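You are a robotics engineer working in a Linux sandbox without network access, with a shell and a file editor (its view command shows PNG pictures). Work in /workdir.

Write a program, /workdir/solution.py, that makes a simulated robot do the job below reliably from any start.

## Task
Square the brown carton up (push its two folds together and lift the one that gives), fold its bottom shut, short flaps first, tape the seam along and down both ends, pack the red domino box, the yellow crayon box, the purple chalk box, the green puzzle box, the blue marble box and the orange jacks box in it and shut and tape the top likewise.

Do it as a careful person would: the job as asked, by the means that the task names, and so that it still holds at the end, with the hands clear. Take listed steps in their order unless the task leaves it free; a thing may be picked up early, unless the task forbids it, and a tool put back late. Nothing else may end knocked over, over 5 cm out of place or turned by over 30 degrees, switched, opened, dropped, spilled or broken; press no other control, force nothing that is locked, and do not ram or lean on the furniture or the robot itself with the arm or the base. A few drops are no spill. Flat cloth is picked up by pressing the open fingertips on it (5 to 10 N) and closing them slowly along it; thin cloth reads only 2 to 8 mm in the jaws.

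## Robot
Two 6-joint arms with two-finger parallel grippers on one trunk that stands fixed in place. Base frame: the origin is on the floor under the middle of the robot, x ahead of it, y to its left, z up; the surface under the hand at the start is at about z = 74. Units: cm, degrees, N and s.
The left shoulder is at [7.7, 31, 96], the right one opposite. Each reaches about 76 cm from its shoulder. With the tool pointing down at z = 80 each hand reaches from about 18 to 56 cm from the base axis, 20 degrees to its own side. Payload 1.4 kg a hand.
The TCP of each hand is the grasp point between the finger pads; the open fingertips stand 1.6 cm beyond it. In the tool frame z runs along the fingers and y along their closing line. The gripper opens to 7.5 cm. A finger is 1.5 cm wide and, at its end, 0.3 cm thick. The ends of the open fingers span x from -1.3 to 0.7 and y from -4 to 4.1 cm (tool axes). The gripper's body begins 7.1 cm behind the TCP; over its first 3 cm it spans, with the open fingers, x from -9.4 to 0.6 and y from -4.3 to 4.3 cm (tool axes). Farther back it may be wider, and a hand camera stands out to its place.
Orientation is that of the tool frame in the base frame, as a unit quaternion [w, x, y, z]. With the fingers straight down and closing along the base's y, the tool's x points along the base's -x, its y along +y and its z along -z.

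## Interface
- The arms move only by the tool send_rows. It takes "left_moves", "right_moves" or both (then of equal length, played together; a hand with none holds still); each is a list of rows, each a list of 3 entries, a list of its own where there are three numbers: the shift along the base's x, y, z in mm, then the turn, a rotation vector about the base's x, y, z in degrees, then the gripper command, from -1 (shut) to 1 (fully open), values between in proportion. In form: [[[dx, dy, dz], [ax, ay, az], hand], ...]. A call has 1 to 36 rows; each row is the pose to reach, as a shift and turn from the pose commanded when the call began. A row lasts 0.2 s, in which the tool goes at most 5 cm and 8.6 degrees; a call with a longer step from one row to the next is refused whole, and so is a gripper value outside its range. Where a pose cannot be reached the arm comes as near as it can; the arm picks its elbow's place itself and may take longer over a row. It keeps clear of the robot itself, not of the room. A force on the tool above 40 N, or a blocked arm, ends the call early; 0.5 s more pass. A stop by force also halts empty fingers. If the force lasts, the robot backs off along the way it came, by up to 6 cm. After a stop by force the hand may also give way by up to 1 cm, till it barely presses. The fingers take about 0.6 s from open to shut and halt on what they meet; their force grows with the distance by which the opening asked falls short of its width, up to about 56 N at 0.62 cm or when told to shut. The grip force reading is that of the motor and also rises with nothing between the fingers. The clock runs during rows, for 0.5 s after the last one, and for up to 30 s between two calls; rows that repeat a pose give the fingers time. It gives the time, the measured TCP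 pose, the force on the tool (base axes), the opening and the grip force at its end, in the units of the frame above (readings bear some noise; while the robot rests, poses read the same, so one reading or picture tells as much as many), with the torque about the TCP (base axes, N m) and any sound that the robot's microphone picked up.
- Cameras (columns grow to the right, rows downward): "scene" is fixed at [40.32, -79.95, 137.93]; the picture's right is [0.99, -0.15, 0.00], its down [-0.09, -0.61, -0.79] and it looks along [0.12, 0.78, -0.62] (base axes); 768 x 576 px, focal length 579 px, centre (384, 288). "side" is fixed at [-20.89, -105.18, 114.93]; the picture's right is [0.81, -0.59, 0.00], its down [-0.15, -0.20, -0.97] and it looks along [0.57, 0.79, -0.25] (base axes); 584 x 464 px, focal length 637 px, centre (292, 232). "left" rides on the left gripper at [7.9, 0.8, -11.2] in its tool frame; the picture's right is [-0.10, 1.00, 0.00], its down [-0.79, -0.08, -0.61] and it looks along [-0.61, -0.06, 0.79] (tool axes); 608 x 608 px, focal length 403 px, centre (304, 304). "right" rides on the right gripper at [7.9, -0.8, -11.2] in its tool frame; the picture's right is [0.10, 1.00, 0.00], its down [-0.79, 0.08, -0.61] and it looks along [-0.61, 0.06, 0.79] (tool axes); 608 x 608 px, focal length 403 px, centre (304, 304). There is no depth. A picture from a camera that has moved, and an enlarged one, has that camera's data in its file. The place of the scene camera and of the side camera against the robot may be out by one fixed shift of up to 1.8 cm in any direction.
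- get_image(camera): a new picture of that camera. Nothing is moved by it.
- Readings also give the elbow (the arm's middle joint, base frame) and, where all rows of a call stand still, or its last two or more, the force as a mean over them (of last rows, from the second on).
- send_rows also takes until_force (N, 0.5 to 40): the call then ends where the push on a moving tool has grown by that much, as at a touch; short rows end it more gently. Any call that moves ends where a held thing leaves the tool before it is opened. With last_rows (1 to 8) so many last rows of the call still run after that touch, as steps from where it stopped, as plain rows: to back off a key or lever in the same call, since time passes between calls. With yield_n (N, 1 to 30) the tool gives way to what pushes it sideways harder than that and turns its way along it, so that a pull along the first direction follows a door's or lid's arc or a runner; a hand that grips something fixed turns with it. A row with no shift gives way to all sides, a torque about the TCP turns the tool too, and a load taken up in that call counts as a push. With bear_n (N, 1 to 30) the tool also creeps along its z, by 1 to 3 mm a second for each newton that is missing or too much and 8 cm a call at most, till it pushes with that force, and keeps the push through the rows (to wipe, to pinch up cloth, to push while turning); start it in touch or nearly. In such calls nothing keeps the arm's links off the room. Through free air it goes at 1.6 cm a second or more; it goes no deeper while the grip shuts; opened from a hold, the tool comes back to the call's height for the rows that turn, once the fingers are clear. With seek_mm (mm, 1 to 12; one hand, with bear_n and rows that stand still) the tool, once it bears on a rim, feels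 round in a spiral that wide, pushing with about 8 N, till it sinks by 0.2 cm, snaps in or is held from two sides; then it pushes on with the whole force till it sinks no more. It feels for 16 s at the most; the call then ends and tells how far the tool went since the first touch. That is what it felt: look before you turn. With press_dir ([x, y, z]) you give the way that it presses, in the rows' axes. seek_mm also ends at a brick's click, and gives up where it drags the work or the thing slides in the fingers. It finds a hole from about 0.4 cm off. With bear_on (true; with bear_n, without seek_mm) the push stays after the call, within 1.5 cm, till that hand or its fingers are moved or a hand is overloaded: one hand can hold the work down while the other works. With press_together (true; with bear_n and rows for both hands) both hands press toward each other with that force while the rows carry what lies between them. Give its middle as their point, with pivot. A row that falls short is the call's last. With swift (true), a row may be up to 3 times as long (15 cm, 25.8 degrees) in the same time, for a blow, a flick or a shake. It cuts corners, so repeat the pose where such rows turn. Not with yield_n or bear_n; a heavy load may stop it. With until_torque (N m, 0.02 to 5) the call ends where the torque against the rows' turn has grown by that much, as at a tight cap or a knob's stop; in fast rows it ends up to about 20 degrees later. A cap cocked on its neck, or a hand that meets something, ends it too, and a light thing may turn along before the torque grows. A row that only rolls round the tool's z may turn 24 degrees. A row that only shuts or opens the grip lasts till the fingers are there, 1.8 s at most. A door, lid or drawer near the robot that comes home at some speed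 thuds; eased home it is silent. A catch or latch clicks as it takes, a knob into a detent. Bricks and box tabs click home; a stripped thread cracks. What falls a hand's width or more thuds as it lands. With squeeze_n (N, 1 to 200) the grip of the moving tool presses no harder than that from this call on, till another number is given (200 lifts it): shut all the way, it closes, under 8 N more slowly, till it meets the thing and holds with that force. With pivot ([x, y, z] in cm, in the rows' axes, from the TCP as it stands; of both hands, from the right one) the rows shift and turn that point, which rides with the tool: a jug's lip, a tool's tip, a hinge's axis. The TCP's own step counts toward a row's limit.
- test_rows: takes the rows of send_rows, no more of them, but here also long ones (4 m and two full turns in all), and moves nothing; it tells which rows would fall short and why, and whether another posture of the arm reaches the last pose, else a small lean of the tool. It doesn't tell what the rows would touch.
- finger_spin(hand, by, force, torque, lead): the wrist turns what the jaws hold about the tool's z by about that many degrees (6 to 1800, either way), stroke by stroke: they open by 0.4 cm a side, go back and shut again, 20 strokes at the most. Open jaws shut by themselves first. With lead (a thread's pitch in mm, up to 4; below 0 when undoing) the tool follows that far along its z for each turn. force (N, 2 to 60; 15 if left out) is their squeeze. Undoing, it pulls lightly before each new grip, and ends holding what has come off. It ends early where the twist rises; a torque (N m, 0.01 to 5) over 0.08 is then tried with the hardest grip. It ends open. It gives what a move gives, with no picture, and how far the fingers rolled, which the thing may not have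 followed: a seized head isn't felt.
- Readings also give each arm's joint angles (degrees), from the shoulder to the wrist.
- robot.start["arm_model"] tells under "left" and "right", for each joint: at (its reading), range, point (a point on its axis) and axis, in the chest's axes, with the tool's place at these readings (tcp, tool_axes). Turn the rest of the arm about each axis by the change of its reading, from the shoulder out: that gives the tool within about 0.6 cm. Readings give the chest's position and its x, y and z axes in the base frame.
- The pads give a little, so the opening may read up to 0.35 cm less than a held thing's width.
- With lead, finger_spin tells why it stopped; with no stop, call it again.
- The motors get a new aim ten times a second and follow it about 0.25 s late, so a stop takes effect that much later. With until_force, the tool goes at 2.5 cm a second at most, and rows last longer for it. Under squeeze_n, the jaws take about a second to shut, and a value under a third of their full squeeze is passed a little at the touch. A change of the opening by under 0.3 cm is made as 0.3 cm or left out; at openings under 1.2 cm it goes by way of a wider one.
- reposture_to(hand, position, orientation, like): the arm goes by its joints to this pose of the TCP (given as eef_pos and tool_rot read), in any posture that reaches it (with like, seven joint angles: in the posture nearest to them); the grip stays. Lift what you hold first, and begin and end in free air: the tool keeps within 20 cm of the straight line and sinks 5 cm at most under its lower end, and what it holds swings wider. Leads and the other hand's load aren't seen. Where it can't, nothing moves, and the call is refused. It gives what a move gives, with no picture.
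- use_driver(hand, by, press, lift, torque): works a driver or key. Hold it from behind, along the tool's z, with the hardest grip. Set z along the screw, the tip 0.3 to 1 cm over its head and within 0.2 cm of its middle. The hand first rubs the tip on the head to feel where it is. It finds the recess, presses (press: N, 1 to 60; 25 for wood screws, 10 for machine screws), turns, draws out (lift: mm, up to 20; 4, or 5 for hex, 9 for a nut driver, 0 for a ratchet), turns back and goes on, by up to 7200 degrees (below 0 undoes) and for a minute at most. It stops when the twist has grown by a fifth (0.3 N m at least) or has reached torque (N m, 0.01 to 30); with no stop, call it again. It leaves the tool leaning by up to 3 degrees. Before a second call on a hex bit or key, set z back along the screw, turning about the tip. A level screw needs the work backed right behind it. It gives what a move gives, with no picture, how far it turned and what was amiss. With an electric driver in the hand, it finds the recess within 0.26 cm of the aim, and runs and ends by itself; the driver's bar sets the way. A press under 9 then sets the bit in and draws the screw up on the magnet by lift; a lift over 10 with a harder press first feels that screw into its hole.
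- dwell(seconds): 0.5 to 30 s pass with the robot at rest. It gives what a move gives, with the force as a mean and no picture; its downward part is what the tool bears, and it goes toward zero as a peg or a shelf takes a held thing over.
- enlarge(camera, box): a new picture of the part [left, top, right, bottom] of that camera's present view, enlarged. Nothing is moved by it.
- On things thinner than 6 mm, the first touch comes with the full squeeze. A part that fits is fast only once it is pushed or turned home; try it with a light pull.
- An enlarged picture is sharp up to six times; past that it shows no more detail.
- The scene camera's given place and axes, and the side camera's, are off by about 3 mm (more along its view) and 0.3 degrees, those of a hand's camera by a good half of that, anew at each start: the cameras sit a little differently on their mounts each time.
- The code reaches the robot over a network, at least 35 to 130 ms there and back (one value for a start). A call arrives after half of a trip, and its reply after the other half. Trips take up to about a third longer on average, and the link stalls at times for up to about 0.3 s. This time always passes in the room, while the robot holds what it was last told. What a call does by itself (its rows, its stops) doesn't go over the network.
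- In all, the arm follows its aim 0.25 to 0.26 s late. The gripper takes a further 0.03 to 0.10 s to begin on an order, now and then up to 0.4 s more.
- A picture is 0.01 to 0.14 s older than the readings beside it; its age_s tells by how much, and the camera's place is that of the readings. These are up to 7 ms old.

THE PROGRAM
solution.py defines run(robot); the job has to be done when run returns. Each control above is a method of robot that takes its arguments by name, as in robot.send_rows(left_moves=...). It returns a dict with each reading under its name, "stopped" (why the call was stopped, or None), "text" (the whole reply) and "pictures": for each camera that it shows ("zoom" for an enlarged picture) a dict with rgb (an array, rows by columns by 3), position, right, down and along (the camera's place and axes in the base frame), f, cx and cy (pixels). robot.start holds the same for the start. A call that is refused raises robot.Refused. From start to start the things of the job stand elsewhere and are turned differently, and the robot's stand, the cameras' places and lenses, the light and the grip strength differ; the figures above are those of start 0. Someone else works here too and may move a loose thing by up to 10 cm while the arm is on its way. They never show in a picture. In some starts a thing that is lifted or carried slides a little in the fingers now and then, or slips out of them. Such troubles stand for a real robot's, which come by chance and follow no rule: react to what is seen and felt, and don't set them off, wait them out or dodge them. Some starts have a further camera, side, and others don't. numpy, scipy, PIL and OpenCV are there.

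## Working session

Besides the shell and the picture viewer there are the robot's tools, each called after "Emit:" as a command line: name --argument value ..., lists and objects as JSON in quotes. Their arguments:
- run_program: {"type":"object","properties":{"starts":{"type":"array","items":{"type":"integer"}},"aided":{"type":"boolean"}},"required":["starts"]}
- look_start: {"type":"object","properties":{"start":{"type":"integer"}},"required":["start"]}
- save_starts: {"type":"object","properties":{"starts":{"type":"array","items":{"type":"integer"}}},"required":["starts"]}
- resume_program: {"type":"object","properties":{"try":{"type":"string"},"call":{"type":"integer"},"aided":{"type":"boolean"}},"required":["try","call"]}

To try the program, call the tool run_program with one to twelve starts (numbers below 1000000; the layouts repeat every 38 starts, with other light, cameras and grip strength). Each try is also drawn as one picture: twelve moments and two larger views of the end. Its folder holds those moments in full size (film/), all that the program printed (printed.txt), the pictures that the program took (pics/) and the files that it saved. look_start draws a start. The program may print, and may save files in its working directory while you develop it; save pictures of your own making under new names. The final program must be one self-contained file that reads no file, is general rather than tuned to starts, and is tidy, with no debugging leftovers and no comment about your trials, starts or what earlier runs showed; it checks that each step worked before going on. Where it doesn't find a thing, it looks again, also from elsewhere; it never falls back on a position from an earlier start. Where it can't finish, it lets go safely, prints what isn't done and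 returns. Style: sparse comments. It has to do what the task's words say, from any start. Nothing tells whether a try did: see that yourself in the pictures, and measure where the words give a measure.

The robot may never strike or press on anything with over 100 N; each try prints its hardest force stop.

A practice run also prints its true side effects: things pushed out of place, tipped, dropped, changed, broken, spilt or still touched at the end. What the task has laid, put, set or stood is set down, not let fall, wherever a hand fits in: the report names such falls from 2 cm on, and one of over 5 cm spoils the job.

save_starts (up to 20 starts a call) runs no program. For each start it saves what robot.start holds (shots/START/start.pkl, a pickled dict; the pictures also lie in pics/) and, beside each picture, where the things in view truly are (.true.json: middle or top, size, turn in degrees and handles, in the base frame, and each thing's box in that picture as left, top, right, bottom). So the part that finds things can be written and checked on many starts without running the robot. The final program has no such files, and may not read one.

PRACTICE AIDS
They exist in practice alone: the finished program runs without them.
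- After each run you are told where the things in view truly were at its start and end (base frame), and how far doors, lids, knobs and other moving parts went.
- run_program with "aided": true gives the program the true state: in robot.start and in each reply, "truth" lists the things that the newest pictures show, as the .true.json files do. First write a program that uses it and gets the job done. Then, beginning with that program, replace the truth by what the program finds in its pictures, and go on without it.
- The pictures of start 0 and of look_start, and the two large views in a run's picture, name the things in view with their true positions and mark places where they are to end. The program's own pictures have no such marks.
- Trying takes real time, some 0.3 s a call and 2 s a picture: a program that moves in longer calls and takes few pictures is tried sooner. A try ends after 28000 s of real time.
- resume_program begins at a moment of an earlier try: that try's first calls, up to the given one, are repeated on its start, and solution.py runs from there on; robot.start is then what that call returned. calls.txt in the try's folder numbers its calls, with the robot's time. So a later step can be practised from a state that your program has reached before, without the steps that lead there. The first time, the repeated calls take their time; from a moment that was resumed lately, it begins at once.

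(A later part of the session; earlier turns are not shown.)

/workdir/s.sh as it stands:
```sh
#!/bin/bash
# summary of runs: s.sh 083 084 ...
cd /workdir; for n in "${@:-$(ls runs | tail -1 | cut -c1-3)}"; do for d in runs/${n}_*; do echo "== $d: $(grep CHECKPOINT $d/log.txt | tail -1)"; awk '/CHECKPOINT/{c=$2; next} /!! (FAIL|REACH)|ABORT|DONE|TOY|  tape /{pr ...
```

Emit:
run_program --starts '[88,51,52,53,54,55,56,57]' --aided true

```text
start 88: the program ran to its end; ended at 2567 s after 1650 calls; force stops 0; side effects: none; picture: runs/126_start88/film.png
truly, at the start (base frame, cm): brown carton middle [45.6, -27.3, 74.2], turned -67.0 degrees; red domino box middle [62.1, -11.6, 75.7], turned -122.0 degrees; brown carton inside top [42.0, -28.9, 81.8], turned -67.0 degrees; yellow crayon box middle [55.5, 4.0, 75.1], turned -93.0 degrees; purple chalk box middle [46.5, -4.9, 75.3], turned -59.0 degrees; green puzzle box middle [37.3, 0.5, 75.8], turned -80.0 degrees; blue marble box middle [52.2, 17.6, 75.8], turned -118.0 degrees; orange jacks box middle [69.4, 12.1, 75.5], turned 55.0 degrees; brown carton left bottom flap middle [36.9, -27.3, 74.8], turned to 0.0 degrees (shut 90.0, open 0.0); brown carton front bottom flap middle [37.9, -30.7, 74.2], turned to 0.0 degrees (shut 90.0, open 0.0); brown carton left wall middle [44.2, -24.1, 74.8], turned to 2.0 degrees (shut 90.0, open 0.0); brown carton left top flap middle [51.6, -21.0, 74.8], turned to 0.0 degrees (shut 90.0, open 0.0); brown carton back bottom flap middle [43.9, -44.4, 75.1], turned to 0.0 degrees (shut 90.0, open 0.0); brown carton front top flap middle [53.3, -24.0, 74.2], turned to 0.0 degrees (shut 90.0, open 0.0); brown carton back wall middle [51.6, -41.1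, 75.1], turned to 178.0 degrees (shut 90.0, open 0.0); brown carton right bottom flap middle [45.6, -47.5, 74.4], turned to -0.0 degrees (shut 90.0, open 0.0)
truly, at the end (base frame, cm): brown carton middle [51.8, -13.7, 78.7], turned -94.0 degrees; red domino box middle [40.9, -17.2, 76.4], turned 84.0 degrees; brown carton inside top [44.2, -13.1, 74.8], turned -94.0 degrees; yellow crayon box middle [47.3, -18.1, 75.8], turned 84.0 degrees; purple chalk box middle [47.7, -9.0, 76.0], turned 89.0 degrees; green puzzle box middle [41.1, -8.2, 76.5], turned -96.0 degrees; blue marble box middle [47.8, -14.2, 78.9], turned -89.0 degrees; orange jacks box middle [41.1, -12.9, 79.7], turned 86.0 degrees; red tape gun middle [65.5, -69.9, 76.9], turned -17.0 degrees; brown carton right wall middle [43.3, -24.1, 78.7], turned to 90.7 degrees (shut 90.0, open 0.0); brown carton right top flap middle [43.6, -20.3, 82.9], turned to 90.0 degrees (shut 90.0, open 0.0); brown carton right bottom flap middle [43.6, -20.3, 74.5], turned to 89.7 degrees (shut 90.0, open 0.0)
truly, parts that move: brown carton left bottom flap turns from 90 (shut) to 0 (open) degrees: 0 at the start, 0 to 125.3 on the way, 89.7 at the end; brown carton front bottom flap turns from 90 (shut) to 0 (open) degrees: 0 at the start, -1.5 to 90.3 on the way, 90 at the end; brown carton left wall turns from 90 (shut) to 0 (open) degrees: 2 at the start, 2 to 135 on the way, 90.7 at the end; brown carton left top flap turns from 90 (shut) to 0 (open) degrees: 0 at the start, 0 to 125.5 on the way, 90 at the end; brown carton back bottom flap turns from 90 (shut) to 0 (open) degrees: 0 at the start, -1.6 to 90.3 on the way, 90 at the end; brown carton front top flap turns from 90 (shut) to 0 (open) degrees: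 0 at the start, -11.5 to 90.3 on the way, 90.3 at the end; brown carton back wall turns from 90 (shut) to 0 (open) degrees: 178 at the start, 45 to 178 on the way, 89.3 at the end; brown carton right bottom flap turns from 90 (shut) to 0 (open) degrees: -0 at the start, -0 to 123.1 on the way, 89.7 at the end

start 51: the program ran to its end; ended at 2257 s after 1542 calls; force stops 1, the hardest at 40 N; side effects: none; picture: runs/126_start51/film.png
truly, at the start (base frame, cm): brown carton middle [43.5, -9.5, 74.2], turned -90.0 degrees; red domino box middle [33.8, 9.5, 75.7], turned -163.0 degrees; brown carton inside top [39.5, -9.5, 81.8], turned -90.0 degrees; yellow crayon box middle [47.8, 13.5, 75.1], turned -128.0 degrees; purple chalk box middle [62.7, 25.8, 75.3], turned -54.0 degrees; green puzzle box middle [60.8, 9.8, 75.8], turned -80.0 degrees; blue marble box middle [43.4, 25.0, 75.8], turned -143.0 degrees; orange jacks box middle [53.0, 33.1, 75.5], turned -38.0 degrees; brown carton left bottom flap middle [35.5, -6.0, 74.8], turned to 0.0 degrees (shut 90.0, open 0.0); brown carton front bottom flap middle [35.1, -9.5, 74.2], turned to 0.0 degrees (shut 90.0, open 0.0); brown carton left wall middle [43.5, -6.0, 74.8], turned to 2.0 degrees (shut 90.0, open 0.0); brown carton back bottom flap middle [35.1, -24.5, 75.1], turned to 0.0 degrees (shut 90.0, open 0.0); brown carton back wall middle [43.5, -24.5, 75.1], turned to 178.0 degrees (shut 90.0, open 0.0); brown carton left top flap middle [51.5, -6.0, 74.8], turned to 0.0 degrees (shut 90.0, open 0.0); brown carton right bottom flap middle [35.5, -28.0, 74.4], turned to -0.0 degrees (shut 90.0, open 0.0); brown carton front top flap middle [51.9, -9.5, 74.2], turned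 to 0.0 degrees (shut 90.0, open 0.0)
truly, at the end (base frame, cm): brown carton middle [50.5, -13.3, 78.7], turned -94.0 degrees; red domino box middle [39.0, -17.2, 76.4], turned 83.0 degrees; brown carton inside top [42.8, -12.8, 74.8], turned -94.0 degrees; yellow crayon box middle [46.2, -18.0, 75.8], turned 78.0 degrees; purple chalk box middle [45.9, -8.7, 76.0], turned 87.0 degrees; green puzzle box middle [38.9, -7.9, 76.5], turned 87.0 degrees; blue marble box middle [46.2, -13.6, 78.9], turned -89.0 degrees; orange jacks box middle [39.4, -13.2, 79.7], turned 88.0 degrees; red tape gun middle [44.6, -51.8, 76.9], turned 9.0 degrees; brown carton left top flap middle [43.2, -5.3, 82.9], turned to 90.0 degrees (shut 90.0, open 0.0); brown carton back top flap middle [39.0, -12.3, 83.3], turned to 90.1 degrees (shut 90.0, open 0.0); brown carton left wall middle [43.5, -1.5, 78.7], turned to 91.1 degrees (shut 90.0, open 0.0); brown carton back wall middle [35.1, -12.0, 78.7], turned to 88.9 degrees (shut 90.0, open 0.0); brown carton front top flap middle [46.7, -13.0, 83.3], turned to 90.3 degrees (shut 90.0, open 0.0); brown carton right top flap middle [42.4, -20.0, 82.9], turned to 90.0 degrees (shut 90.0, open 0.0); brown carton left bottom flap middle [43.2, -5.3, 74.5], turned to 89.7 degrees (shut 90.0, open 0.0)
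truly, parts that move: brown carton left bottom flap turns from 90 (shut) to 0 (open) degrees: 0 at the start, 0 to 126.2 on the way, 89.7 at the end; brown carton front bottom flap turns from 90 (shut) to 0 (open) degrees: 0 at the start, -1.5 to 90.3 on the way, 90 at the end; brown carton left wall turns from 90 (shut) to 0 (open) degrees: 2 at the start, 2 to 135 on the way, 91.1 at the end; brown carton back bottom flap turns from 90 (shut) to 0 (open) degrees: 0 at the start, 0 to 90.3 on the way, 90 at the end; brown carton back wall turns from 90 (shut) to 0 (open) degrees: 178 at the start, 53.9 to 178 on the way, 88.9 at the end; brown carton left top flap turns from 90 (shut) to 0 (open) degrees: 0 at the start, -1.3 to 124.7 on the way, 90 at the end; brown carton right bottom flap turns from 90 (shut) to 0 (open) degrees: -0 at the start, -0 to 125.3 on the way, 89.7 at the end; brown carton front top flap turns from 90 (shut) to 0 (open) degrees: 0 at the start, -11.7 to 90.3 on the way, 90.3 at the end

start 52: the program ran to its end; ended at 3247 s after 2129 calls; force stops 0; side effects: none; picture: runs/126_start52/film.png
truly, at the start (base frame, cm): brown carton middle [34.5, -6.5, 74.2], turned -81.0 degrees; red domino box middle [48.1, 13.4, 75.7], turned -73.0 degrees; brown carton inside top [30.6, -7.2, 81.8], turned -81.0 degrees; yellow crayon box middle [54.1, 25.5, 75.1], turned 74.0 degrees; purple chalk box middle [60.7, 13.2, 75.3], turned 53.0 degrees; green puzzle box middle [43.3, 31.1, 75.8], turned -124.0 degrees; blue marble box middle [30.3, 32.9, 75.8], turned -112.0 degrees; orange jacks box middle [38.4, 12.3, 75.5], turned -64.0 degrees; brown carton left bottom flap middle [26.1, -4.3, 74.8], turned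 to 0.0 degrees (shut 90.0, open 0.0); brown carton front bottom flap middle [26.3, -7.9, 74.2], turned to 0.0 degrees (shut 90.0, open 0.0); brown carton left wall middle [34.0, -3.0, 74.8], turned to 2.0 degrees (shut 90.0, open 0.0); brown carton left top flap middle [41.8, -1.8, 74.8], turned to 0.0 degrees (shut 90.0, open 0.0); brown carton front top flap middle [42.8, -5.2, 74.2], turned to 0.0 degrees (shut 90.0, open 0.0); brown carton back bottom flap middle [28.7, -22.7, 75.1], turned to 0.0 degrees (shut 90.0, open 0.0); brown carton back wall middle [36.9, -21.3, 75.1], turned to 178.0 degrees (shut 90.0, open 0.0); brown carton right bottom flap middle [29.6, -26.1, 74.4], turned to -0.0 degrees (shut 90.0, open 0.0)
truly, at the end (base frame, cm): brown carton middle [50.6, -13.6, 78.7], turned -91.0 degrees; red domino box middle [39.8, -17.6, 76.4], turned 87.0 degrees; brown carton inside top [42.9, -13.4, 74.8], turned -91.0 degrees; yellow crayon box middle [47.1, -18.0, 75.8], turned -93.0 degrees; purple chalk box middle [46.1, -9.0, 76.0], turned 90.0 degrees; green puzzle box middle [39.1, -8.2, 76.5], turned -90.0 degrees; blue marble box middle [46.6, -13.8, 78.9], turned -90.0 degrees; orange jacks box middle [39.9, -13.5, 79.7], turned -91.0 degrees; brown carton left top flap middle [42.9, -5.7, 82.9], turned to 90.0 degrees (shut 90.0, open 0.0); brown carton right top flap middle [42.9, -20.5, 82.9], turned to 90.0 degrees (shut 90.0, open 0.0); brown carton back top flap middle [39.0, -12.7, 83.3], turned to 90.1 degrees (shut 90.0, open 0.0); brown carton left wall middle [43.1, -1.9, 78.7], turned to 92.4 degrees (shut 90.0, open 0.0); brown carton front top flap middle [46.8, -13.5, 83.3], turned to 90.3 degrees (shut 90.0, open 0.0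); brown carton right wall middle [42.7, -24.3, 78.7], turned to 92.4 degrees (shut 90.0, open 0.0); brown carton back wall middle [35.2, -12.7, 78.7], turned to 87.6 degrees (shut 90.0, open 0.0); brown carton left bottom flap middle [42.9, -5.7, 74.5], turned to 89.7 degrees (shut 90.0, open 0.0)
truly, parts that move: brown carton left bottom flap turns from 90 (shut) to 0 (open) degrees: 0 at the start, 0 to 128.3 on the way, 89.7 at the end; brown carton front bottom flap turns from 90 (shut) to 0 (open) degrees: 0 at the start, -1.5 to 90.3 on the way, 90 at the end; brown carton left wall turns from 90 (shut) to 0 (open) degrees: 2 at the start, 2 to 135 on the way, 92.4 at the end; brown carton left top flap turns from 90 (shut) to 0 (open) degrees: 0 at the start, 0 to 119.2 on the way, 90 at the end; brown carton front top flap turns from 90 (shut) to 0 (open) degrees: 0 at the start, -8.3 to 90.3 on the way, 90.3 at the end; brown carton back bottom flap turns from 90 (shut) to 0 (open) degrees: 0 at the start, -0.9 to 90.3 on the way, 90 at the end; brown carton back wall turns from 90 (shut) to 0 (open) degrees: 178 at the start, 54.2 to 178 on the way, 87.6 at the end; brown carton right bottom flap turns from 90 (shut) to 0 (open) degrees: -0 at the start, -0 to 119.5 on the way, 89.7 at the end

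start 53: the program ran to its end; ended at 2178 s after 1427 calls; force stops 0; side effects: none; picture: runs/126_start53/film.png
truly, at the start (base frame, cm): brown carton middle [42.1, -15.7, 74.2], turned -101.0 degrees; red domino box middle [31.0, 5.3, 75.7], turned -123.0 degrees; brown carton inside top [38.2, -14.9, 81.8], turned -101.0 degrees; yellow crayon box middle [62.0, 21.7, 75.1], turned -86.0 degrees; purple chalk box middle [54.5, 20.3, 75.3], turned -86.0 degrees; green puzzle box middle [51.7, 31.1, 75.8], turned 15.0 degrees; blue marble box middle [36.1, 29.5, 75.8], turned 80.0 degrees; orange jacks box middle [48.0, 2.3, 75.5], turned 115.0 degrees; brown carton left bottom flap middle [35.0, -10.7, 74.8], turned to 0.0 degrees (shut 90.0, open 0.0); brown carton front bottom flap middle [33.9, -14.0, 74.2], turned to 0.0 degrees (shut 90.0, open 0.0); brown carton left wall middle [42.8, -12.2, 74.8], turned to 2.0 degrees (shut 90.0, open 0.0); brown carton back bottom flap middle [30.9, -28.7, 75.1], turned to 0.0 degrees (shut 90.0, open 0.0); brown carton back wall middle [39.2, -30.4, 75.1], turned to 178.0 degrees (shut 90.0, open 0.0); brown carton left top flap middle [50.6, -13.8, 74.8], turned to 0.0 degrees (shut 90.0, open 0.0); brown carton right bottom flap middle [30.6, -32.2, 74.4], turned to -0.0 degrees (shut 90.0, open 0.0); brown carton front top flap middle [50.3, -17.3, 74.2], turned to 0.0 degrees (shut 90.0, open 0.0)
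truly, at the end (base frame, cm): brown carton middle [51.9, -13.3, 78.7], turned -93.0 degrees; red domino box middle [40.7, -17.1, 76.4], turned 85.0 degrees; brown carton inside top [44.2, -13.0, 74.8], turned -93.0 degrees; yellow crayon box middle [47.5, -17.9, 75.8], turned 83.0 degrees; purple chalk box middle [47.1, -8.7, 76.1], turned -92.0 degrees; green puzzle box middle [40.7, -8.1, 76.5], turned 87.0 degrees; blue marble box middle [47.6, -13.9, 78.9], turned 90.0 degrees; orange jacks box middle [41.1, -12.8, 79.7], turned -92.0 degrees; brown carton left top flap middle [44.5, -5.4, 82.9], turned to 90.0 degrees (shut 90.0, open 0.0); brown carton left wall middle [44.7, -1.6, 78.7], turned to 91.3 degrees (shut 90.0, open 0.0); brown carton back top flap middle [40.4, -12.4, 83.3], turned to 90.1 degrees (shut 90.0, open 0.0); brown carton back wall middle [36.6, -12.2, 78.7], turned to 88.7 degrees (shut 90.0, open 0.0); brown carton left bottom flap middle [44.5, -5.4, 74.5], turned to 89.7 degrees (shut 90.0, open 0.0); brown carton front top flap middle [48.1, -13.2, 83.3], turned to 90.3 degrees (shut 90.0, open 0.0); brown carton back bottom flap middle [40.4, -12.4, 74.2], turned to 90.0 degrees (shut 90.0, open 0.0); brown carton right top flap middle [44.0, -20.2, 82.9], turned to 90.0 degrees (shut 90.0, open 0.0)
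truly, parts that move: brown carton left bottom flap turns from 90 (shut) to 0 (open) degrees: 0 at the start, 0 to 121.7 on the way, 89.7 at the end; brown carton front bottom flap turns from 90 (shut) to 0 (open) degrees: 0 at the start, -1.4 to 90.3 on the way, 90 at the end; brown carton left wall turns from 90 (shut) to 0 (open) degrees: 2 at the start, 2 to 135 on the way, 91.3 at the end; brown carton back bottom flap turns from 90 (shut) to 0 (open) degrees: 0 at the start, -2.8 to 90.3 on the way, 90 at the end; brown carton back wall turns from 90 (shut) to 0 (open) degrees: 178 at the start, 53.5 to 178 on the way, 88.7 at the end; brown carton left top flap turns from 90 (shut) to 0 (open) degrees: 0 at the start, 0 to 125.8 on the way, 90 at the end; brown carton right bottom flap turns from 90 (shut) to 0 (open) degrees: -0 at the start, -0 to 124.3 on the way, 89.7 at the end; brown carton front top flap turns from 90 (shut) to 0 (open) degrees: 0 at the start, -12.2 to 90.3 on the way, 90.3 at the end

start 54: the program ran to its end; ended at 2830 s after 1757 calls; force stops 0; side effects: none; picture: runs/126_start54/film.png
truly, at the start (base frame, cm): brown carton middle [27.4, -19.6, 74.2], turned -81.0 degrees; red domino box middle [30.2, 3.6, 75.7], turned 127.0 degrees; brown carton inside top [23.5, -20.2, 81.8], turned -81.0 degrees; yellow crayon box middle [26.0, 18.4, 75.1], turned -28.0 degrees; purple chalk box middle [56.8, 9.6, 75.3], turned 17.0 degrees; green puzzle box middle [56.1, 28.6, 75.8], turned 104.0 degrees; blue marble box middle [42.8, 15.6, 75.8], turned -76.0 degrees; orange jacks box middle [35.1, 32.0, 75.5], turned 172.0 degrees; brown carton left top flap middle [34.7, -14.9, 74.8], turned to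 0.0 degrees (shut 90.0, open 0.0); brown carton front top flap middle [35.7, -18.3, 74.2], turned to 0.0 degrees (shut 90.0, open 0.0); brown carton left wall middle [26.8, -16.1, 74.8], turned to 2.0 degrees (shut 90.0, open 0.0); brown carton back top flap middle [38.0, -33.1, 75.1], turned to 0.0 degrees (shut 90.0, open 0.0); brown carton left bottom flap middle [18.9, -17.4, 74.8], turned to 0.0 degrees (shut 90.0, open 0.0); brown carton back wall middle [29.8, -34.4, 75.1], turned to 178.0 degrees (shut 90.0, open 0.0); brown carton front bottom flap middle [19.1, -20.9, 74.2], turned to 0.0 degrees (shut 90.0, open 0.0); brown carton right top flap middle [38.2, -36.6, 74.4], turned to -0.0 degrees (shut 90.0, open 0.0)
truly, at the end (base frame, cm): brown carton middle [61.6, -12.0, 86.1], turned 88.0 degrees; red domino box middle [24.0, 2.2, 75.7], turned -90.0 degrees; brown carton inside top [53.9, -11.7, 90.1], turned 88.0 degrees; yellow crayon box middle [26.0, 18.4, 75.1], turned -28.0 degrees; purple chalk box middle [56.8, 9.6, 75.3], turned 17.0 degrees; green puzzle box middle [56.1, 28.6, 75.8], turned 104.0 degrees; blue marble box middle [42.8, 15.6, 75.8], turned -76.0 degrees; orange jacks box middle [35.1, 32.0, 75.5], turned 172.0 degrees; brown carton back wall middle [46.2, -11.6, 86.1], turned to 89.4 degrees (shut 90.0, open 0.0); brown carton back bottom flap middle [50.0, -11.7, 90.7], turned to 89.8 degrees (shut 90.0, open 0.0); brown carton right bottom flap middle [54.2, -4.4, 90.3], turned to 89.7 degrees (shut 90.0, open 0.0); brown carton right wall middle [54.4, -0.6, 86.1], turned to 90.6 degrees (shut 90.0, open 0.0); brown carton left bottom flap middle [53.5, -19.2, 90.3], turned to 89.7 degrees (shut 90.0, open 0.0); brown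 carton left wall middle [53.4, -23.0, 86.1], turned to 90.6 degrees (shut 90.0, open 0.0); brown carton back top flap middle [46.6, -11.6, 77.8], turned to 6.1 degrees (shut 90.0, open 0.0); brown carton front bottom flap middle [57.7, -11.9, 90.7], turned to 89.8 degrees (shut 90.0, open 0.0)
truly, parts that move: brown carton left top flap turns from 90 (shut) to 0 (open) degrees: 0 at the start, 0 to 0 on the way, 0 at the end; brown carton front top flap turns from 90 (shut) to 0 (open) degrees: 0 at the start, -0.5 to 1.7 on the way, 1.4 at the end; brown carton left wall turns from 90 (shut) to 0 (open) degrees: 2 at the start, 2 to 135 on the way, 90.6 at the end; brown carton back top flap turns from 90 (shut) to 0 (open) degrees: 0 at the start, 0 to 17 on the way, 6.1 at the end; brown carton left bottom flap turns from 90 (shut) to 0 (open) degrees: 0 at the start, 0 to 126.6 on the way, 89.7 at the end; brown carton back wall turns from 90 (shut) to 0 (open) degrees: 178 at the start, 54.7 to 178 on the way, 89.4 at the end; brown carton front bottom flap turns from 90 (shut) to 0 (open) degrees: 0 at the start, -1.5 to 90.3 on the way, 89.8 at the end; brown carton right top flap turns from 90 (shut) to 0 (open) degrees: -0 at the start, -0.1 to -0 on the way, -0.1 at the end

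start 55: the program ran to its end; ended at 2227 s after 1420 calls; force stops 0; side effects: none; picture: runs/126_start55/film.png
truly, at the start (base frame, cm): red domino box middle [43.0, 3.4, 75.7], turned 163.0 degrees; brown carton inside top [45.3, -17.3, 81.8], turned -95.0 degrees; yellow crayon box middle [39.2, 26.2, 75.1], turned -10.0 degrees; purple chalk box middle [72.4, 8.5, 75.3], turned -113.0 degrees; green puzzle box middle [57.0, 26.0, 75.8], turned 12.0 degrees; blue marble box middle [52.5, 16.2, 75.8], turned 175.0 degrees; orange jacks box middle [72.2, 19.3, 75.5], turned -147.0 degrees; brown carton left bottom flap middle [41.5, -13.4, 74.8], turned to 0.0 degrees (shut 90.0, open 0.0); brown carton front bottom flap middle [40.8, -16.9, 74.2], turned to 0.0 degrees (shut 90.0, open 0.0); brown carton back bottom flap middle [39.6, -31.8, 75.1], turned to 0.0 degrees (shut 90.0, open 0.0); brown carton left wall middle [49.5, -14.1, 74.8], turned to 2.0 degrees (shut 90.0, open 0.0); brown carton right bottom flap middle [39.7, -35.4, 74.4], turned to -0.0 degrees (shut 90.0, open 0.0); brown carton back wall middle [48.0, -32.5, 75.1], turned to 178.0 degrees (shut 90.0, open 0.0); brown carton right wall middle [47.7, -36.0, 74.4], turned to 2.0 degrees (shut 90.0, open 0.0); pink gift tray middle [55.0, 62.8, 76.5], turned -90.0 degrees; brown carton left top flap middle [57.5, -14.7, 74.8], turned to 0.0 degrees (shut 90.0, open 0.0)
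truly, at the end (base frame, cm): brown carton middle [51.7, -14.0, 78.7], turned -94.0 degrees; red domino box middle [40.0, -18.1, 76.4], turned -96.0 degrees; brown carton inside top [44.1, -13.5, 74.8], turned -94.0 degrees; yellow crayon box middle [46.9, -18.4, 75.8], turned -96.0 degrees; purple chalk box middle [46.9, -9.4, 76.0], turned -96.0 degrees; green puzzle box middle [39.9, -8.2, 76.5], turned 82.0 degrees; blue marble box middle [47.2, -14.4, 78.9], turned -91.0 degrees; orange jacks box middle [40.7, -13.5, 79.7], turned -93.0 degrees; brown carton left top flap middle [44.5, -6.0, 82.9], turned to 90.0 degrees (shut 90.0, open 0.0); brown carton left wall middle [44.8, -2.2, 78.7], turned to 90.8 degrees (shut 90.0, open 0.0); brown carton back top flap middle [40.2, -13.0, 83.3], turned to 90.1 degrees (shut 90.0, open 0.0); brown carton back wall middle [36.4, -12.7, 78.7], turned to 89.2 degrees (shut 90.0, open 0.0); brown carton left bottom flap middle [44.5, -6.0, 74.5], turned to 89.7 degrees (shut 90.0, open 0.0); brown carton front top flap middle [47.9, -13.7, 83.3], turned to 90.3 degrees (shut 90.0, open 0.0); brown carton back bottom flap middle [40.2, -13.0, 74.2], turned to 90.0 degrees (shut 90.0, open 0.0); brown carton right top flap middle [43.6, -20.7, 82.9], turned to 90.0 degrees (shut 90.0, open 0.0)
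truly, parts that move: brown carton left bottom flap turns from 90 (shut) to 0 (open) degrees: 0 at the start, 0 to 123.4 on the way, 89.7 at the end; brown carton front bottom flap turns from 90 (shut) to 0 (open) degrees: 0 at the start, -1.4 to 90.3 on the way, 90 at the end; brown carton back bottom flap turns from 90 (shut) to 0 (open) degrees: 0 at the start, -1.2 to 90.3 on the way, 90 at the end; brown carton left wall turns from 90 (shut) to 0 (open) degrees: 2 at the start, 2 to 134.8 on the way, 90.8 at the end; brown carton right bottom flap turns from 90 (shut) to 0 (open) degrees: -0 at the start, -0 to 125.1 on the way, 89.7 at the end; brown carton back wall turns from 90 (shut) to 0 (open) degrees: 178 at the start, 46 to 178 on the way, 89.2 at the end; brown carton right wall turns from 90 (shut) to 0 (open) degrees: 2 at the start, 2 to 134.8 on the way, 90.8 at the end; brown carton left top flap turns from 90 (shut) to 0 (open) degrees: 0 at the start, 0 to 125.8 on the way, 90 at the end

start 56: the program ran to its end; ended at 2836 s after 1783 calls; force stops 0; side effects: none; picture: runs/126_start56/film.png
truly, at the start (base frame, cm): brown carton middle [54.0, -15.9, 74.2], turned -116.0 degrees; red domino box middle [36.9, 8.9, 75.7], turned 11.0 degrees; brown carton inside top [50.5, -14.1, 81.8], turned -116.0 degrees; yellow crayon box middle [64.1, 3.6, 75.1], turned -106.0 degrees; purple chalk box middle [70.1, 20.6, 75.3], turned 112.0 degrees; green puzzle box middle [44.7, 19.1, 75.8], turned 168.0 degrees; blue marble box middle [48.8, 10.5, 75.8], turned 167.0 degrees; orange jacks box middle [54.8, 24.7, 75.5], turned 96.0 degrees; brown carton back bottom flap middle [39.8, -25.5, 75.1], turned to 0.0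 degrees (shut 90.0, open 0.0); brown carton right bottom flap middle [38.6, -28.9, 74.4], turned to -0.0 degrees (shut 90.0, open 0.0); brown carton front bottom flap middle [46.5, -12.1, 74.2], turned to 0.0 degrees (shut 90.0, open 0.0); brown carton back wall middle [47.3, -29.3, 75.1], turned to 178.0 degrees (shut 90.0, open 0.0); brown carton left bottom flap middle [48.4, -9.2, 74.8], turned to 0.0 degrees (shut 90.0, open 0.0); brown carton right wall middle [45.7, -32.4, 74.4], turned to 2.0 degrees (shut 90.0, open 0.0); brown carton left wall middle [55.6, -12.7, 74.8], turned to 2.0 degrees (shut 90.0, open 0.0); brown carton back top flap middle [54.8, -33.0, 75.1], turned to 0.0 degrees (shut 90.0, open 0.0)
truly, at the end (base frame, cm): brown carton middle [50.5, -13.8, 78.7], turned -93.0 degrees; red domino box middle [39.4, -17.9, 76.4], turned -93.0 degrees; brown carton inside top [42.9, -13.5, 74.8], turned -93.0 degrees; yellow crayon box middle [45.9, -18.5, 75.8], turned 85.0 degrees; purple chalk box middle [45.7, -9.4, 76.1], turned -93.0 degrees; green puzzle box middle [39.2, -8.6, 76.5], turned 86.0 degrees; blue marble box middle [46.4, -14.4, 78.9], turned -91.0 degrees; orange jacks box middle [39.8, -13.3, 79.7], turned 87.0 degrees; brown carton left top flap middle [43.1, -6.0, 82.9], turned to 90.0 degrees (shut 90.0, open 0.0); brown carton left wall middle [43.4, -2.2, 78.7], turned to 90.9 degrees (shut 90.0, open 0.0); brown carton back top flap middle [39.0, -13.0, 83.3], turned to 90.3 degrees (shut 90.0, open 0.0); brown carton back wall middle [35.2, -12.9, 78.7], turned to 89.1 degrees (shut 90.0, open 0.0); brown carton left bottom flap middle [43.1, -6.0, 74.5], turned to 89.7 degrees (shut 90.0, open 0.0); brown carton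 front top flap middle [46.7, -13.6, 83.3], turned to 90.3 degrees (shut 90.0, open 0.0); brown carton back bottom flap middle [39.0, -13.0, 74.2], turned to 90.0 degrees (shut 90.0, open 0.0); red tape gun middle [52.3, -53.6, 76.9], turned 27.0 degrees
truly, parts that move: brown carton back bottom flap turns from 90 (shut) to 0 (open) degrees: 0 at the start, -1.1 to 90.3 on the way, 90 at the end; brown carton right bottom flap turns from 90 (shut) to 0 (open) degrees: -0 at the start, -0 to 126.2 on the way, 89.7 at the end; brown carton front bottom flap turns from 90 (shut) to 0 (open) degrees: 0 at the start, -1.5 to 90.3 on the way, 90 at the end; brown carton back wall turns from 90 (shut) to 0 (open) degrees: 178 at the start, 57.7 to 178 on the way, 89.1 at the end; brown carton left bottom flap turns from 90 (shut) to 0 (open) degrees: 0 at the start, 0 to 123.9 on the way, 89.7 at the end; brown carton right wall turns from 90 (shut) to 0 (open) degrees: 2 at the start, 2 to 135 on the way, 90.9 at the end; brown carton left wall turns from 90 (shut) to 0 (open) degrees: 2 at the start, 2 to 135 on the way, 90.9 at the end; brown carton back top flap turns from 90 (shut) to 0 (open) degrees: 0 at the start, -12 to 90.3 on the way, 90.3 at the end

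start 57: the program ran to its end; ended at 2078 s after 1411 calls; force stops 0; side effects: none; picture: runs/126_start57/film.png
truly, at the start (base frame, cm): brown carton middle [38.5, -14.5, 74.2], turned -90.0 degrees; red domino box middle [23.8, 4.0, 75.7], turned -91.0 degrees; brown carton inside top [34.5, -14.5, 81.8], turned -90.0 degrees; yellow crayon box middle [47.3, 26.9, 75.1], turned -8.0 degrees; purple chalk box middle [51.4, 13.3, 75.3], turned 60.0 degrees; green puzzle box middle [36.5, 20.7, 75.8], turned -26.0 degrees; blue marble box middle [26.1, 26.2, 75.8], turned 46.0 degrees; orange jacks box middle [40.6, 7.5, 75.5], turned 161.0 degrees; brown carton left bottom flap middle [30.5, -11.0, 74.8], turned to 0.0 degrees (shut 90.0, open 0.0); brown carton front bottom flap middle [30.1, -14.5, 74.2], turned to 0.0 degrees (shut 90.0, open 0.0); brown carton left wall middle [38.5, -11.0, 74.8], turned to 2.0 degrees (shut 90.0, open 0.0); brown carton left top flap middle [46.5, -11.0, 74.8], turned to 0.0 degrees (shut 90.0, open 0.0); brown carton back bottom flap middle [30.1, -29.5, 75.1], turned to 0.0 degrees (shut 90.0, open 0.0); brown carton front top flap middle [46.9, -14.5, 74.2], turned to 0.0 degrees (shut 90.0, open 0.0); brown carton back wall middle [38.5, -29.5, 75.1], turned to 178.0 degrees (shut 90.0, open 0.0); brown carton right bottom flap middle [30.5, -33.0, 74.4], turned to -0.0 degrees (shut 90.0, open 0.0)
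truly, at the end (base frame, cm): brown carton middle [51.8, -12.9, 78.7], turned -92.0 degrees; red domino box middle [40.9, -17.1, 76.4], turned 89.0 degrees; brown carton inside top [44.2, -12.5, 74.8], turned -92.0 degrees; yellow crayon box middle [47.6, -17.6, 75.8], turned -96.0 degrees; purple chalk box middle [47.5, -8.5, 76.1], turned 84.0 degrees; green puzzle box middle [40.8, -8.1, 76.5], turned -93.0 degrees; blue marble box middle [47.6, -13.8, 78.9], turned 90.0 degrees; orange jacks box middle [41.1, -12.9, 79.7], turned 89.0 degrees; brown carton left top flap middle [44.5, -5.3, 82.9], turned to 90.0 degrees (shut 90.0, open 0.0); brown carton back top flap middle [40.3, -12.5, 83.3], turned to 90.1 degrees (shut 90.0, open 0.0); brown carton left wall middle [44.6, -1.4, 78.7], turned to 89.4 degrees (shut 90.0, open 0.0); brown carton back wall middle [36.5, -12.4, 78.7], turned to 90.6 degrees (shut 90.0, open 0.0); brown carton front top flap middle [48.0, -12.7, 83.3], turned to 90.3 degrees (shut 90.0, open 0.0); brown carton left bottom flap middle [44.5, -5.3, 74.5], turned to 89.7 degrees (shut 90.0, open 0.0); brown carton right top flap middle [43.8, -20.0, 82.9], turned to 90.0 degrees (shut 90.0, open 0.0); brown carton back bottom flap middle [40.3, -12.5, 74.2], turned to 90.0 degrees (shut 90.0, open 0.0)
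truly, parts that move: brown carton left bottom flap turns from 90 (shut) to 0 (open) degrees: 0 at the start, 0 to 127.1 on the way, 89.7 at the end; brown carton front bottom flap turns from 90 (shut) to 0 (open) degrees: 0 at the start, -1.5 to 90.3 on the way, 90 at the end; brown carton left wall turns from 90 (shut) to 0 (open) degrees: 2 at the start, 2 to 135 on the way, 89.4 at the end; brown carton left top flap turns from 90 (shut) to 0 (open) degrees: 0 at the start, -0.1 to 125.9 on the way, 90 at the end; brown carton back bottom flap turns from 90 (shut) to 0 (open) degrees: 0 at the start, -0.7 to 90.3 on the way, 90 at the end; brown carton front top flap turns from 90 (shut) to 0 (open) degrees: 0 at the start, -12.3 to 90.3 on the way, 90.3 at the end; brown carton back wall turns from 90 (shut) to 0 (open) degrees: 178 at the start, 47.3 to 178 on the way, 90.6 at the end; brown carton right bottom flap turns from 90 (shut) to 0 (open) degrees: -0 at the start, -0 to 123.1 on the way, 89.7 at the end
```

```bash
cd /workdir && EX='TOY\|  tape ' ./s.sh 126
```

```text
== runs/126_start51: CHECKPOINT end call 1538 t 2251.2 real 2547
  [yellow]  !! FAIL pack:2585>search:1185 the purple is not to be found
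  [orange]  !! FAIL fold_and_tape:2421>fold_near_flap:2351 stopped in row 5 (left hand): the force on the tool passed its limit at 40 N (the readings are from 
  [end]DONE
== runs/126_start52: CHECKPOINT end call 2124 t 3236.1 real 3064
  [upright]  !! FAIL take:1327>plan:1384 the red has moved
  [yellow]  !! FAIL pack:2585>search:1185 the purple is not to be found
  [green]  !! FAIL pack:2582>take:1355 stopped in row 5 (right hand): the held thing left the tool; the commanded pose is now the measured 
  [green]  !! FAIL take:1327>plan:2570 the blue box has moved
  [green]  !! FAIL take:1327>plan:2570 the blue box has moved
  [green]  !! FAIL take:1327>plan:2570 the blue box has moved
  [green]  !! FAIL take:1327>plan:2570 the blue box has moved
  [green]  !! FAIL take:1327>plan:2570 the blue box has moved
  [green]  !! FAIL take:1327>plan:2570 the blue box has moved
  [green]  !! FAIL take:1327>plan:2570 the blue box has moved
  [turned2]  !! FAIL strip:1846>travel:933 stopped in row 8 (right hand): the held thing left the tool; the commanded pose is now the measured 
  [end]DONE
== runs/126_start53: CHECKPOINT end call 1421 t 2161.0 real 2353
  [room]  !! FAIL square:1966>raise_fold:2015 the folds do not give
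  [end]DONE
== runs/126_start54: CHECKPOINT half call 369 t 526.3 real 595
  [half]  !! FAIL g:2854>slide:1658 the carton does not slide
  [half]  !! FAIL g:2854>slide:1658 the carton does not slide
  [half]  !! FAIL g:2854>slide:1658 the carton does not slide
  [half]  !! FAIL g:2854>slide:1658 the carton does not slide
  [half]  !! FAIL g:2854>slide:1658 the carton does not slide
  [half]ABORT Failure('the carton does not slide') [('main', 2883), ('_persisting', 2860), ('persist', 2627), ('g', 2854), ('<lambda>', 2636), ('slide', 1658)]
== runs/126_start55: CHECKPOINT end call 1414 t 2214.5 real 2420
  [green]  !! FAIL take:1327>plan:1384 the blue has moved
  [end]DONE
== runs/126_start56: CHECKPOINT end call 1777 t 2823.4 real 2897
  [half]  !! FAIL g:2854>slide:1658 the carton does not slide
  [end]DONE
== runs/126_start57: CHECKPOINT end call 1406 t 2067.0 real 2322
  [green]  !! FAIL take:1327>plan:1384 the blue has moved
  [end]DONE
== runs/126_start88: CHECKPOINT end call 1644 t 2548.6 real 2661
  [end]DONE
```

```bash
cd /workdir && awk '/CHECKPOINT half /{f=1} f' runs/126_start54/log.txt | cut -c1-175 | head -30; echo; awk '/CHECKPOINT half /{f=1} /CHECKPOINT turned /{f=0} f' runs/126_start56/log.txt | cut -c1-175 | head -20; grep spot runs/126_start5[46]/log.txt
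```

```text
CHECKPOINT half call 369 t 526.3 real 595
  see slide:1656>clamp:1634 (43.0,-13.0,-44)->(44.7,-11.1,-47) r-90 w90 n368 sh0.80 sc0.36 v1 | [39.1, -15.9, 86.1] yaw -48.0 tilt 90 wall 90.6 bbf=90 fbf=90 lbf=90 rbf=90
  see slide:1656>clamp:1634 (43.0,-13.0,46)->(44.1,-11.7,43) r-90 w90 n894 sh0.72 sc0.49 v3 | [49.2, -17.0, 86.1] yaw 42.0 tilt 90 wall 90.6 bbf=90 btf=6 fbf=90 lbf=90 rbf=90
  see slide:1656>clamp:1634 (43.0,-13.0,90)->(50.9,-12.1,88) r-90 w90 n889 sh0.68 sc0.27 v3 | [58.5, -12.0, 86.1] yaw 88.0 tilt 90 wall 90.6 bbf=90 btf=6 fbf=90 lbf=90 rbf=90
  see slide:1656>clamp:1634 (43.0,-13.0,90)->(51.3,-12.2,87) r-90 w90 n894 sh0.69 sc0.28 v3 | [58.9, -12.2, 86.1] yaw 87.0 tilt 90 wall 90.6 bbf=90 btf=6 fbf=90 lbf=90 rbf=90
  see slide:1656>clamp:1634 (43.0,-13.0,90)->(51.7,-13.0,91) r-90 w90 n888 sh0.69 sc0.28 v3 | [59.4, -12.5, 86.1] yaw 91.0 tilt 90 wall 90.6 bbf=90 btf=6 fbf=90 lbf=90 rbf=90
  see slide:1656>clamp:1634 (43.0,-13.0,90)->(51.9,-12.7,91) r-90 w90 n885 sh0.67 sc0.26 v3 | [59.5, -12.3, 86.1] yaw 90.0 tilt 90 wall 90.6 bbf=90 btf=6 fbf=90 lbf=90 rbf=90
  see slide:1656>clamp:1634 (43.0,-13.0,90)->(51.8,-12.8,90) r-90 w90 n882 sh0.70 sc0.27 v3 | [59.5, -12.4, 86.1] yaw 90.0 tilt 90 wall 90.6 bbf=90 btf=6 fbf=90 lbf=90 rbf=90
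  see slide:1656>clamp:1634 (43.0,-13.0,90)->(51.8,-12.9,90) r-90 w90 n886 sh0.68 sc0.26 v3 | [59.4, -12.4, 86.1] yaw 90.0 tilt 90 wall 90.6 bbf=90 btf=6 fbf=90 lbf=90 rbf=90
  see slide:1656>clamp:1634 (43.0,-13.0,90)->(51.9,-12.9,89) r-90 w90 n885 sh0.69 sc0.26 v3 | [59.5, -12.7, 86.1] yaw 89.0 tilt 90 wall 90.6 bbf=90 btf=6 fbf=90 lbf=90 rbf=90
  see slide:1656>clamp:1634 (43.0,-13.0,90)->(52.1,-12.8,91) r-90 w90 n882 sh0.68 sc0.28 v3 | [59.7, -12.3, 86.1] yaw 90.0 tilt 90 wall 90.6 bbf=90 btf=6 fbf=90 lbf=90 rbf=90
  !! FAIL g:2854>slide:1658 the carton does not slide
  see g:2854>recover:2601 (52.1,-12.8,91)->(52.3,-12.6,91) r-90 w90 n870 sh0.53 sc0.11 v3 | [59.7, -12.3, 86.1] yaw 90.0 tilt 90 wall 90.6 bbf=90 fbf=90 lbf=90 rbf=90
  see slide:1656>clamp:1634 (43.0,-13.0,90)->(52.1,-12.6,90) r-90 w90 n890 sh0.69 sc0.27 v3 | [59.7, -12.1, 86.1] yaw 90.0 tilt 90 wall 90.6 bbf=90 btf=6 fbf=90 lbf=90 rbf=90
  see slide:1656>clamp:1634 (43.0,-13.0,90)->(51.9,-12.8,90) r-90 w90 n891 sh0.70 sc0.27 v3 | [59.6, -12.4, 86.1] yaw 90.0 tilt 90 wall 90.6 bbf=90 btf=6 fbf=90 lbf=90 rbf=90
  see slide:1656>clamp:1634 (43.0,-13.0,90)->(51.9,-13.2,91) r-90 w90 n888 sh0.70 sc0.29 v3 | [59.6, -12.6, 86.1] yaw 91.0 tilt 90 wall 90.6 bbf=90 btf=6 fbf=90 lbf=90 rbf=90
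  see slide:1656>clamp:1634 (43.0,-13.0,90)->(51.9,-12.7,90) r-90 w90 n885 sh0.70 sc0.27 v3 | [59.6, -12.3, 86.1] yaw 90.0 tilt 90 wall 90.6 bbf=90 btf=6 fbf=90 lbf=90 rbf=90
  see slide:1656>clamp:1634 (43.0,-13.0,90)->(52.1,-12.9,90) r-90 w90 n882 sh0.69 sc0.27 v3 | [59.7, -12.4, 86.1] yaw 90.0 tilt 90 wall 90.6 bbf=90 btf=6 fbf=90 lbf=90 rbf=90
  see slide:1656>clamp:1634 (43.0,-13.0,90)->(52.3,-12.9,89) r-90 w90 n887 sh0.69 sc0.26 v3 | [59.9, -12.6, 86.1] yaw 89.0 tilt 90 wall 90.6 bbf=90 btf=6 fbf=90 lbf=90 rbf=90
  see slide:1656>clamp:1634 (43.0,-13.0,90)->(52.7,-11.5,88) r-90 w90 n889 sh0.70 sc0.27 v3 | [60.3, -11.4, 86.1] yaw 87.0 tilt 90 wall 90.6 bbf=90 btf=6 fbf=90 lbf=90 rbf=90
  see slide:1656>clamp:1634 (43.0,-13.0,90)->(52.9,-11.7,88) r-90 w90 n890 sh0.70 sc0.26 v3 | [60.5, -11.6, 86.1] yaw 87.0 tilt 90 wall 90.6 bbf=90 btf=6 fbf=90 lbf=90 rbf=90
  see slide:1656>clamp:1634 (43.0,-13.0,90)->(53.0,-11.6,87) r-90 w90 n891 sh0.69 sc0.26 v3 | [60.6, -11.6, 86.1] yaw 87.0 tilt 90 wall 90.6 bbf=90 btf=6 fbf=90 lbf=90 rbf=90
  see slide:1656>clamp:1634 (43.0,-13.0,90)->(53.2,-12.4,89) r-90 w90 n886 sh0.68 sc0.27 v3 | [60.9, -12.1, 86.1] yaw 89.0 tilt 90 wall 90.6 bbf=90 btf=6 fbf=90 lbf=90 rbf=90
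  !! FAIL g:2854>slide:1658 the carton does not slide
  see g:2854>recover:2601 (53.2,-12.4,89)->(53.3,-12.4,89) r-90 w90 n929 sh0.52 sc0.16 v3 | [60.9, -12.1, 86.1] yaw 89.0 tilt 90 wall 90.6 bbf=90 fbf=90 lbf=90 rbf=90
  see slide:1656>clamp:1634 (43.0,-13.0,90)->(53.1,-11.8,87) r-90 w90 n886 sh0.70 sc0.27 v3 | [60.7, -11.8, 86.1] yaw 87.0 tilt 90 wall 90.6 bbf=90 btf=6 fbf=90 lbf=90 rbf=90
  see slide:1656>clamp:1634 (43.0,-13.0,90)->(53.1,-11.9,86) r-90 w90 n883 sh0.70 sc0.28 v3 | [60.7, -11.9, 86.1] yaw 86.0 tilt 90 wall 90.6 bbf=90 btf=6 fbf=90 lbf=90 rbf=90
  see slide:1656>clamp:1634 (43.0,-13.0,90)->(53.0,-11.9,86) r-90 w90 n885 sh0.68 sc0.28 v3 | [60.6, -12.0, 86.1] yaw 86.0 tilt 90 wall 90.6 bbf=90 btf=6 fbf=90 lbf=90 rbf=90
  see slide:1656>clamp:1634 (43.0,-13.0,90)->(53.1,-11.7,86) r-90 w90 n888 sh0.70 sc0.29 v3 | [60.7, -11.8, 86.1] yaw 85.0 tilt 90 wall 90.6 bbf=90 btf=6 fbf=90 lbf=90 rbf=90
  see slide:1656>clamp:1634 (43.0,-13.0,90)->(53.1,-11.6,86) r-90 w90 n885 sh0.69 sc0.28 v3 | [60.7, -11.8, 86.1] yaw 85.0 tilt 90 wall 90.6 bbf=90 btf=6 fbf=90 lbf=90 rbf=90

CHECKPOINT half call 362 t 561.4 real 617
  see slide:1656>clamp:1634 (43.0,-13.0,-44)->(44.6,-11.8,-46) r-90 w90 n367 sh0.84 sc0.52 v1 | [38.0, -17.3, 86.1] yaw -46.0 tilt 90 wall 89.6 bbf=90 fbf=90 lbf=90 rbf=90
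  see slide:1656>clamp:1634 (43.0,-13.0,46)->(43.9,-12.1,43) r-90 w90 n368 sh0.84 sc0.46 v1 | [48.2, -17.9, 86.1] yaw 44.0 tilt 90 wall 89.5 bbf=90 btf=7 fbf=90 lbf=90 rbf=90
  see slide:1656>clamp:1634 (43.0,-13.0,90)->(51.9,-13.7,90) r-90 w90 n880 sh0.63 sc0.24 v3 | [58.4, -13.6, 86.1] yaw 91.0 tilt 90 wall 89.5 bbf=90 btf=7 fbf=90 lbf=90 rbf=90
  see slide:1656>clamp:1634 (43.0,-13.0,90)->(52.3,-13.6,90) r-90 w90 n875 sh0.67 sc0.23 v3 | [58.9, -13.5, 86.1] yaw 91.0 tilt 90 wall 89.5 bbf=90 btf=7 fbf=90 lbf=90 rbf=90
  see slide:1656>clamp:1634 (43.0,-13.0,90)->(52.6,-13.4,90) r-90 w90 n870 sh0.67 sc0.22 v3 | [59.2, -13.5, 86.1] yaw 90.0 tilt 90 wall 89.5 bbf=90 btf=7 fbf=90 lbf=90 rbf=90
  see slide:1656>clamp:1634 (43.0,-13.0,90)->(53.7,-13.4,89) r-90 w90 n866 sh0.68 sc0.19 v3 | [60.3, -13.5, 86.1] yaw 89.0 tilt 90 wall 89.5 bbf=90 btf=7 fbf=90 lbf=90 rbf=90
  see slide:1656>clamp:1634 (43.0,-13.0,90)->(54.2,-13.8,91) r-90 w90 n826 sh0.61 sc0.19 v3 | [60.8, -13.7, 86.1] yaw 92.0 tilt 90 wall 89.5 bbf=90 btf=7 fbf=90 lbf=90 rbf=90
  see slide:1656>clamp:1634 (43.0,-13.0,90)->(55.4,-13.5,91) r-90 w90 n870 sh0.65 sc0.22 v3 | [62.0, -13.3, 86.1] yaw 92.0 tilt 90 wall 89.5 bbf=90 btf=7 fbf=90 lbf=90 rbf=90
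  see slide:1656>clamp:1634 (43.0,-13.0,90)->(56.1,-13.9,90) r-90 w90 n865 sh0.72 sc0.22 v3 | [62.7, -13.8, 86.1] yaw 91.0 tilt 90 wall 89.5 bbf=90 btf=7 fbf=90 lbf=90 rbf=90
  see slide:1656>clamp:1634 (43.0,-13.0,90)->(56.7,-14.2,94) r-90 w90 n803 sh0.67 sc0.20 v3 | [63.3, -13.7, 86.1] yaw 94.0 tilt 90 wall 89.5 bbf=90 btf=7 lbf=90 rbf=90
  !! FAIL g:2854>slide:1658 the carton does not slide
  see g:2854>recover:2601 (56.7,-14.2,94)->(56.7,-14.2,94) r-90 w90 n828 sh0.60 sc0.13 v3 | [63.3, -13.7, 86.1] yaw 94.0 tilt 90 wall 89.5 bbf=90 fbf=90 lbf=90 rbf=90
  see slide:1656>clamp:1634 (43.0,-13.0,90)->(57.0,-14.0,95) r-90 w90 n795 sh0.67 sc0.18 v3 | [63.6, -13.4, 86.1] yaw 95.0 tilt 90 wall 89.5 bbf=90 btf=7 lbf=90 rbf=90
  see slide:1656>clamp:1634 (43.0,-13.0,90)->(57.1,-12.6,89) r-90 w90 n854 sh0.64 sc0.19 v3 | [63.6, -12.7, 86.1] yaw 91.0 tilt 90 wall 89.5 bbf=90 btf=7 fbf=90 lbf=90 rbf=90
  see slide:1656>clamp:1634 (43.0,-13.0,90)->(57.5,-13.9,93) r-90 w90 n816 sh0.67 sc0.19 v3 | [64.1, -13.4, 86.1] yaw 94.0 tilt 90 wall 89.5 bbf=90 btf=7 lbf=90 rbf=90
  see slide:1656>clamp:1634 (43.0,-13.0,90)->(57.5,-13.7,94) r-90 w90 n811 sh0.63 sc0.20 v3 | [64.1, -13.1, 86.1] yaw 95.0 tilt 90 wall 89.5 bbf=90 btf=7 lbf=90 rbf=90
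  see slide:1656>clamp:1634 (43.0,-13.0,90)->(57.6,-15.1,99) r-90 w90 n790 sh0.67 sc0.18 v3 | [64.1, -13.8, 86.1] yaw 100.0 tilt 90 wall 89.5 bbf=90 btf=7 fbf=90 lbf=90 rbf=90
  see slide:1656>clamp:1634 (43.0,-13.0,90)->(48.5,-13.5,89) r-90 w90 n896 sh0.66 sc0.22 v3 | [55.2, -13.6, 86.1] yaw 89.0 tilt 90 wall 89.5 bbf=90 fbf=90 lbf=90 rbf=90
  see slide:1656>clamp:1634 (43.0,-13.0,90)->(44.1,-13.2,91) r-90 w90 n903 sh0.62 sc0.24 v3 | [50.7, -13.1, 86.1] yaw 91.0 tilt 90 wall 89.5 bbf=90 btf=7 fbf=90 lbf=90 rbf=90
runs/126_start54/log.txt:  spot [ 43. -13.]
runs/126_start56/log.txt:  spot [ 43. -13.]
```

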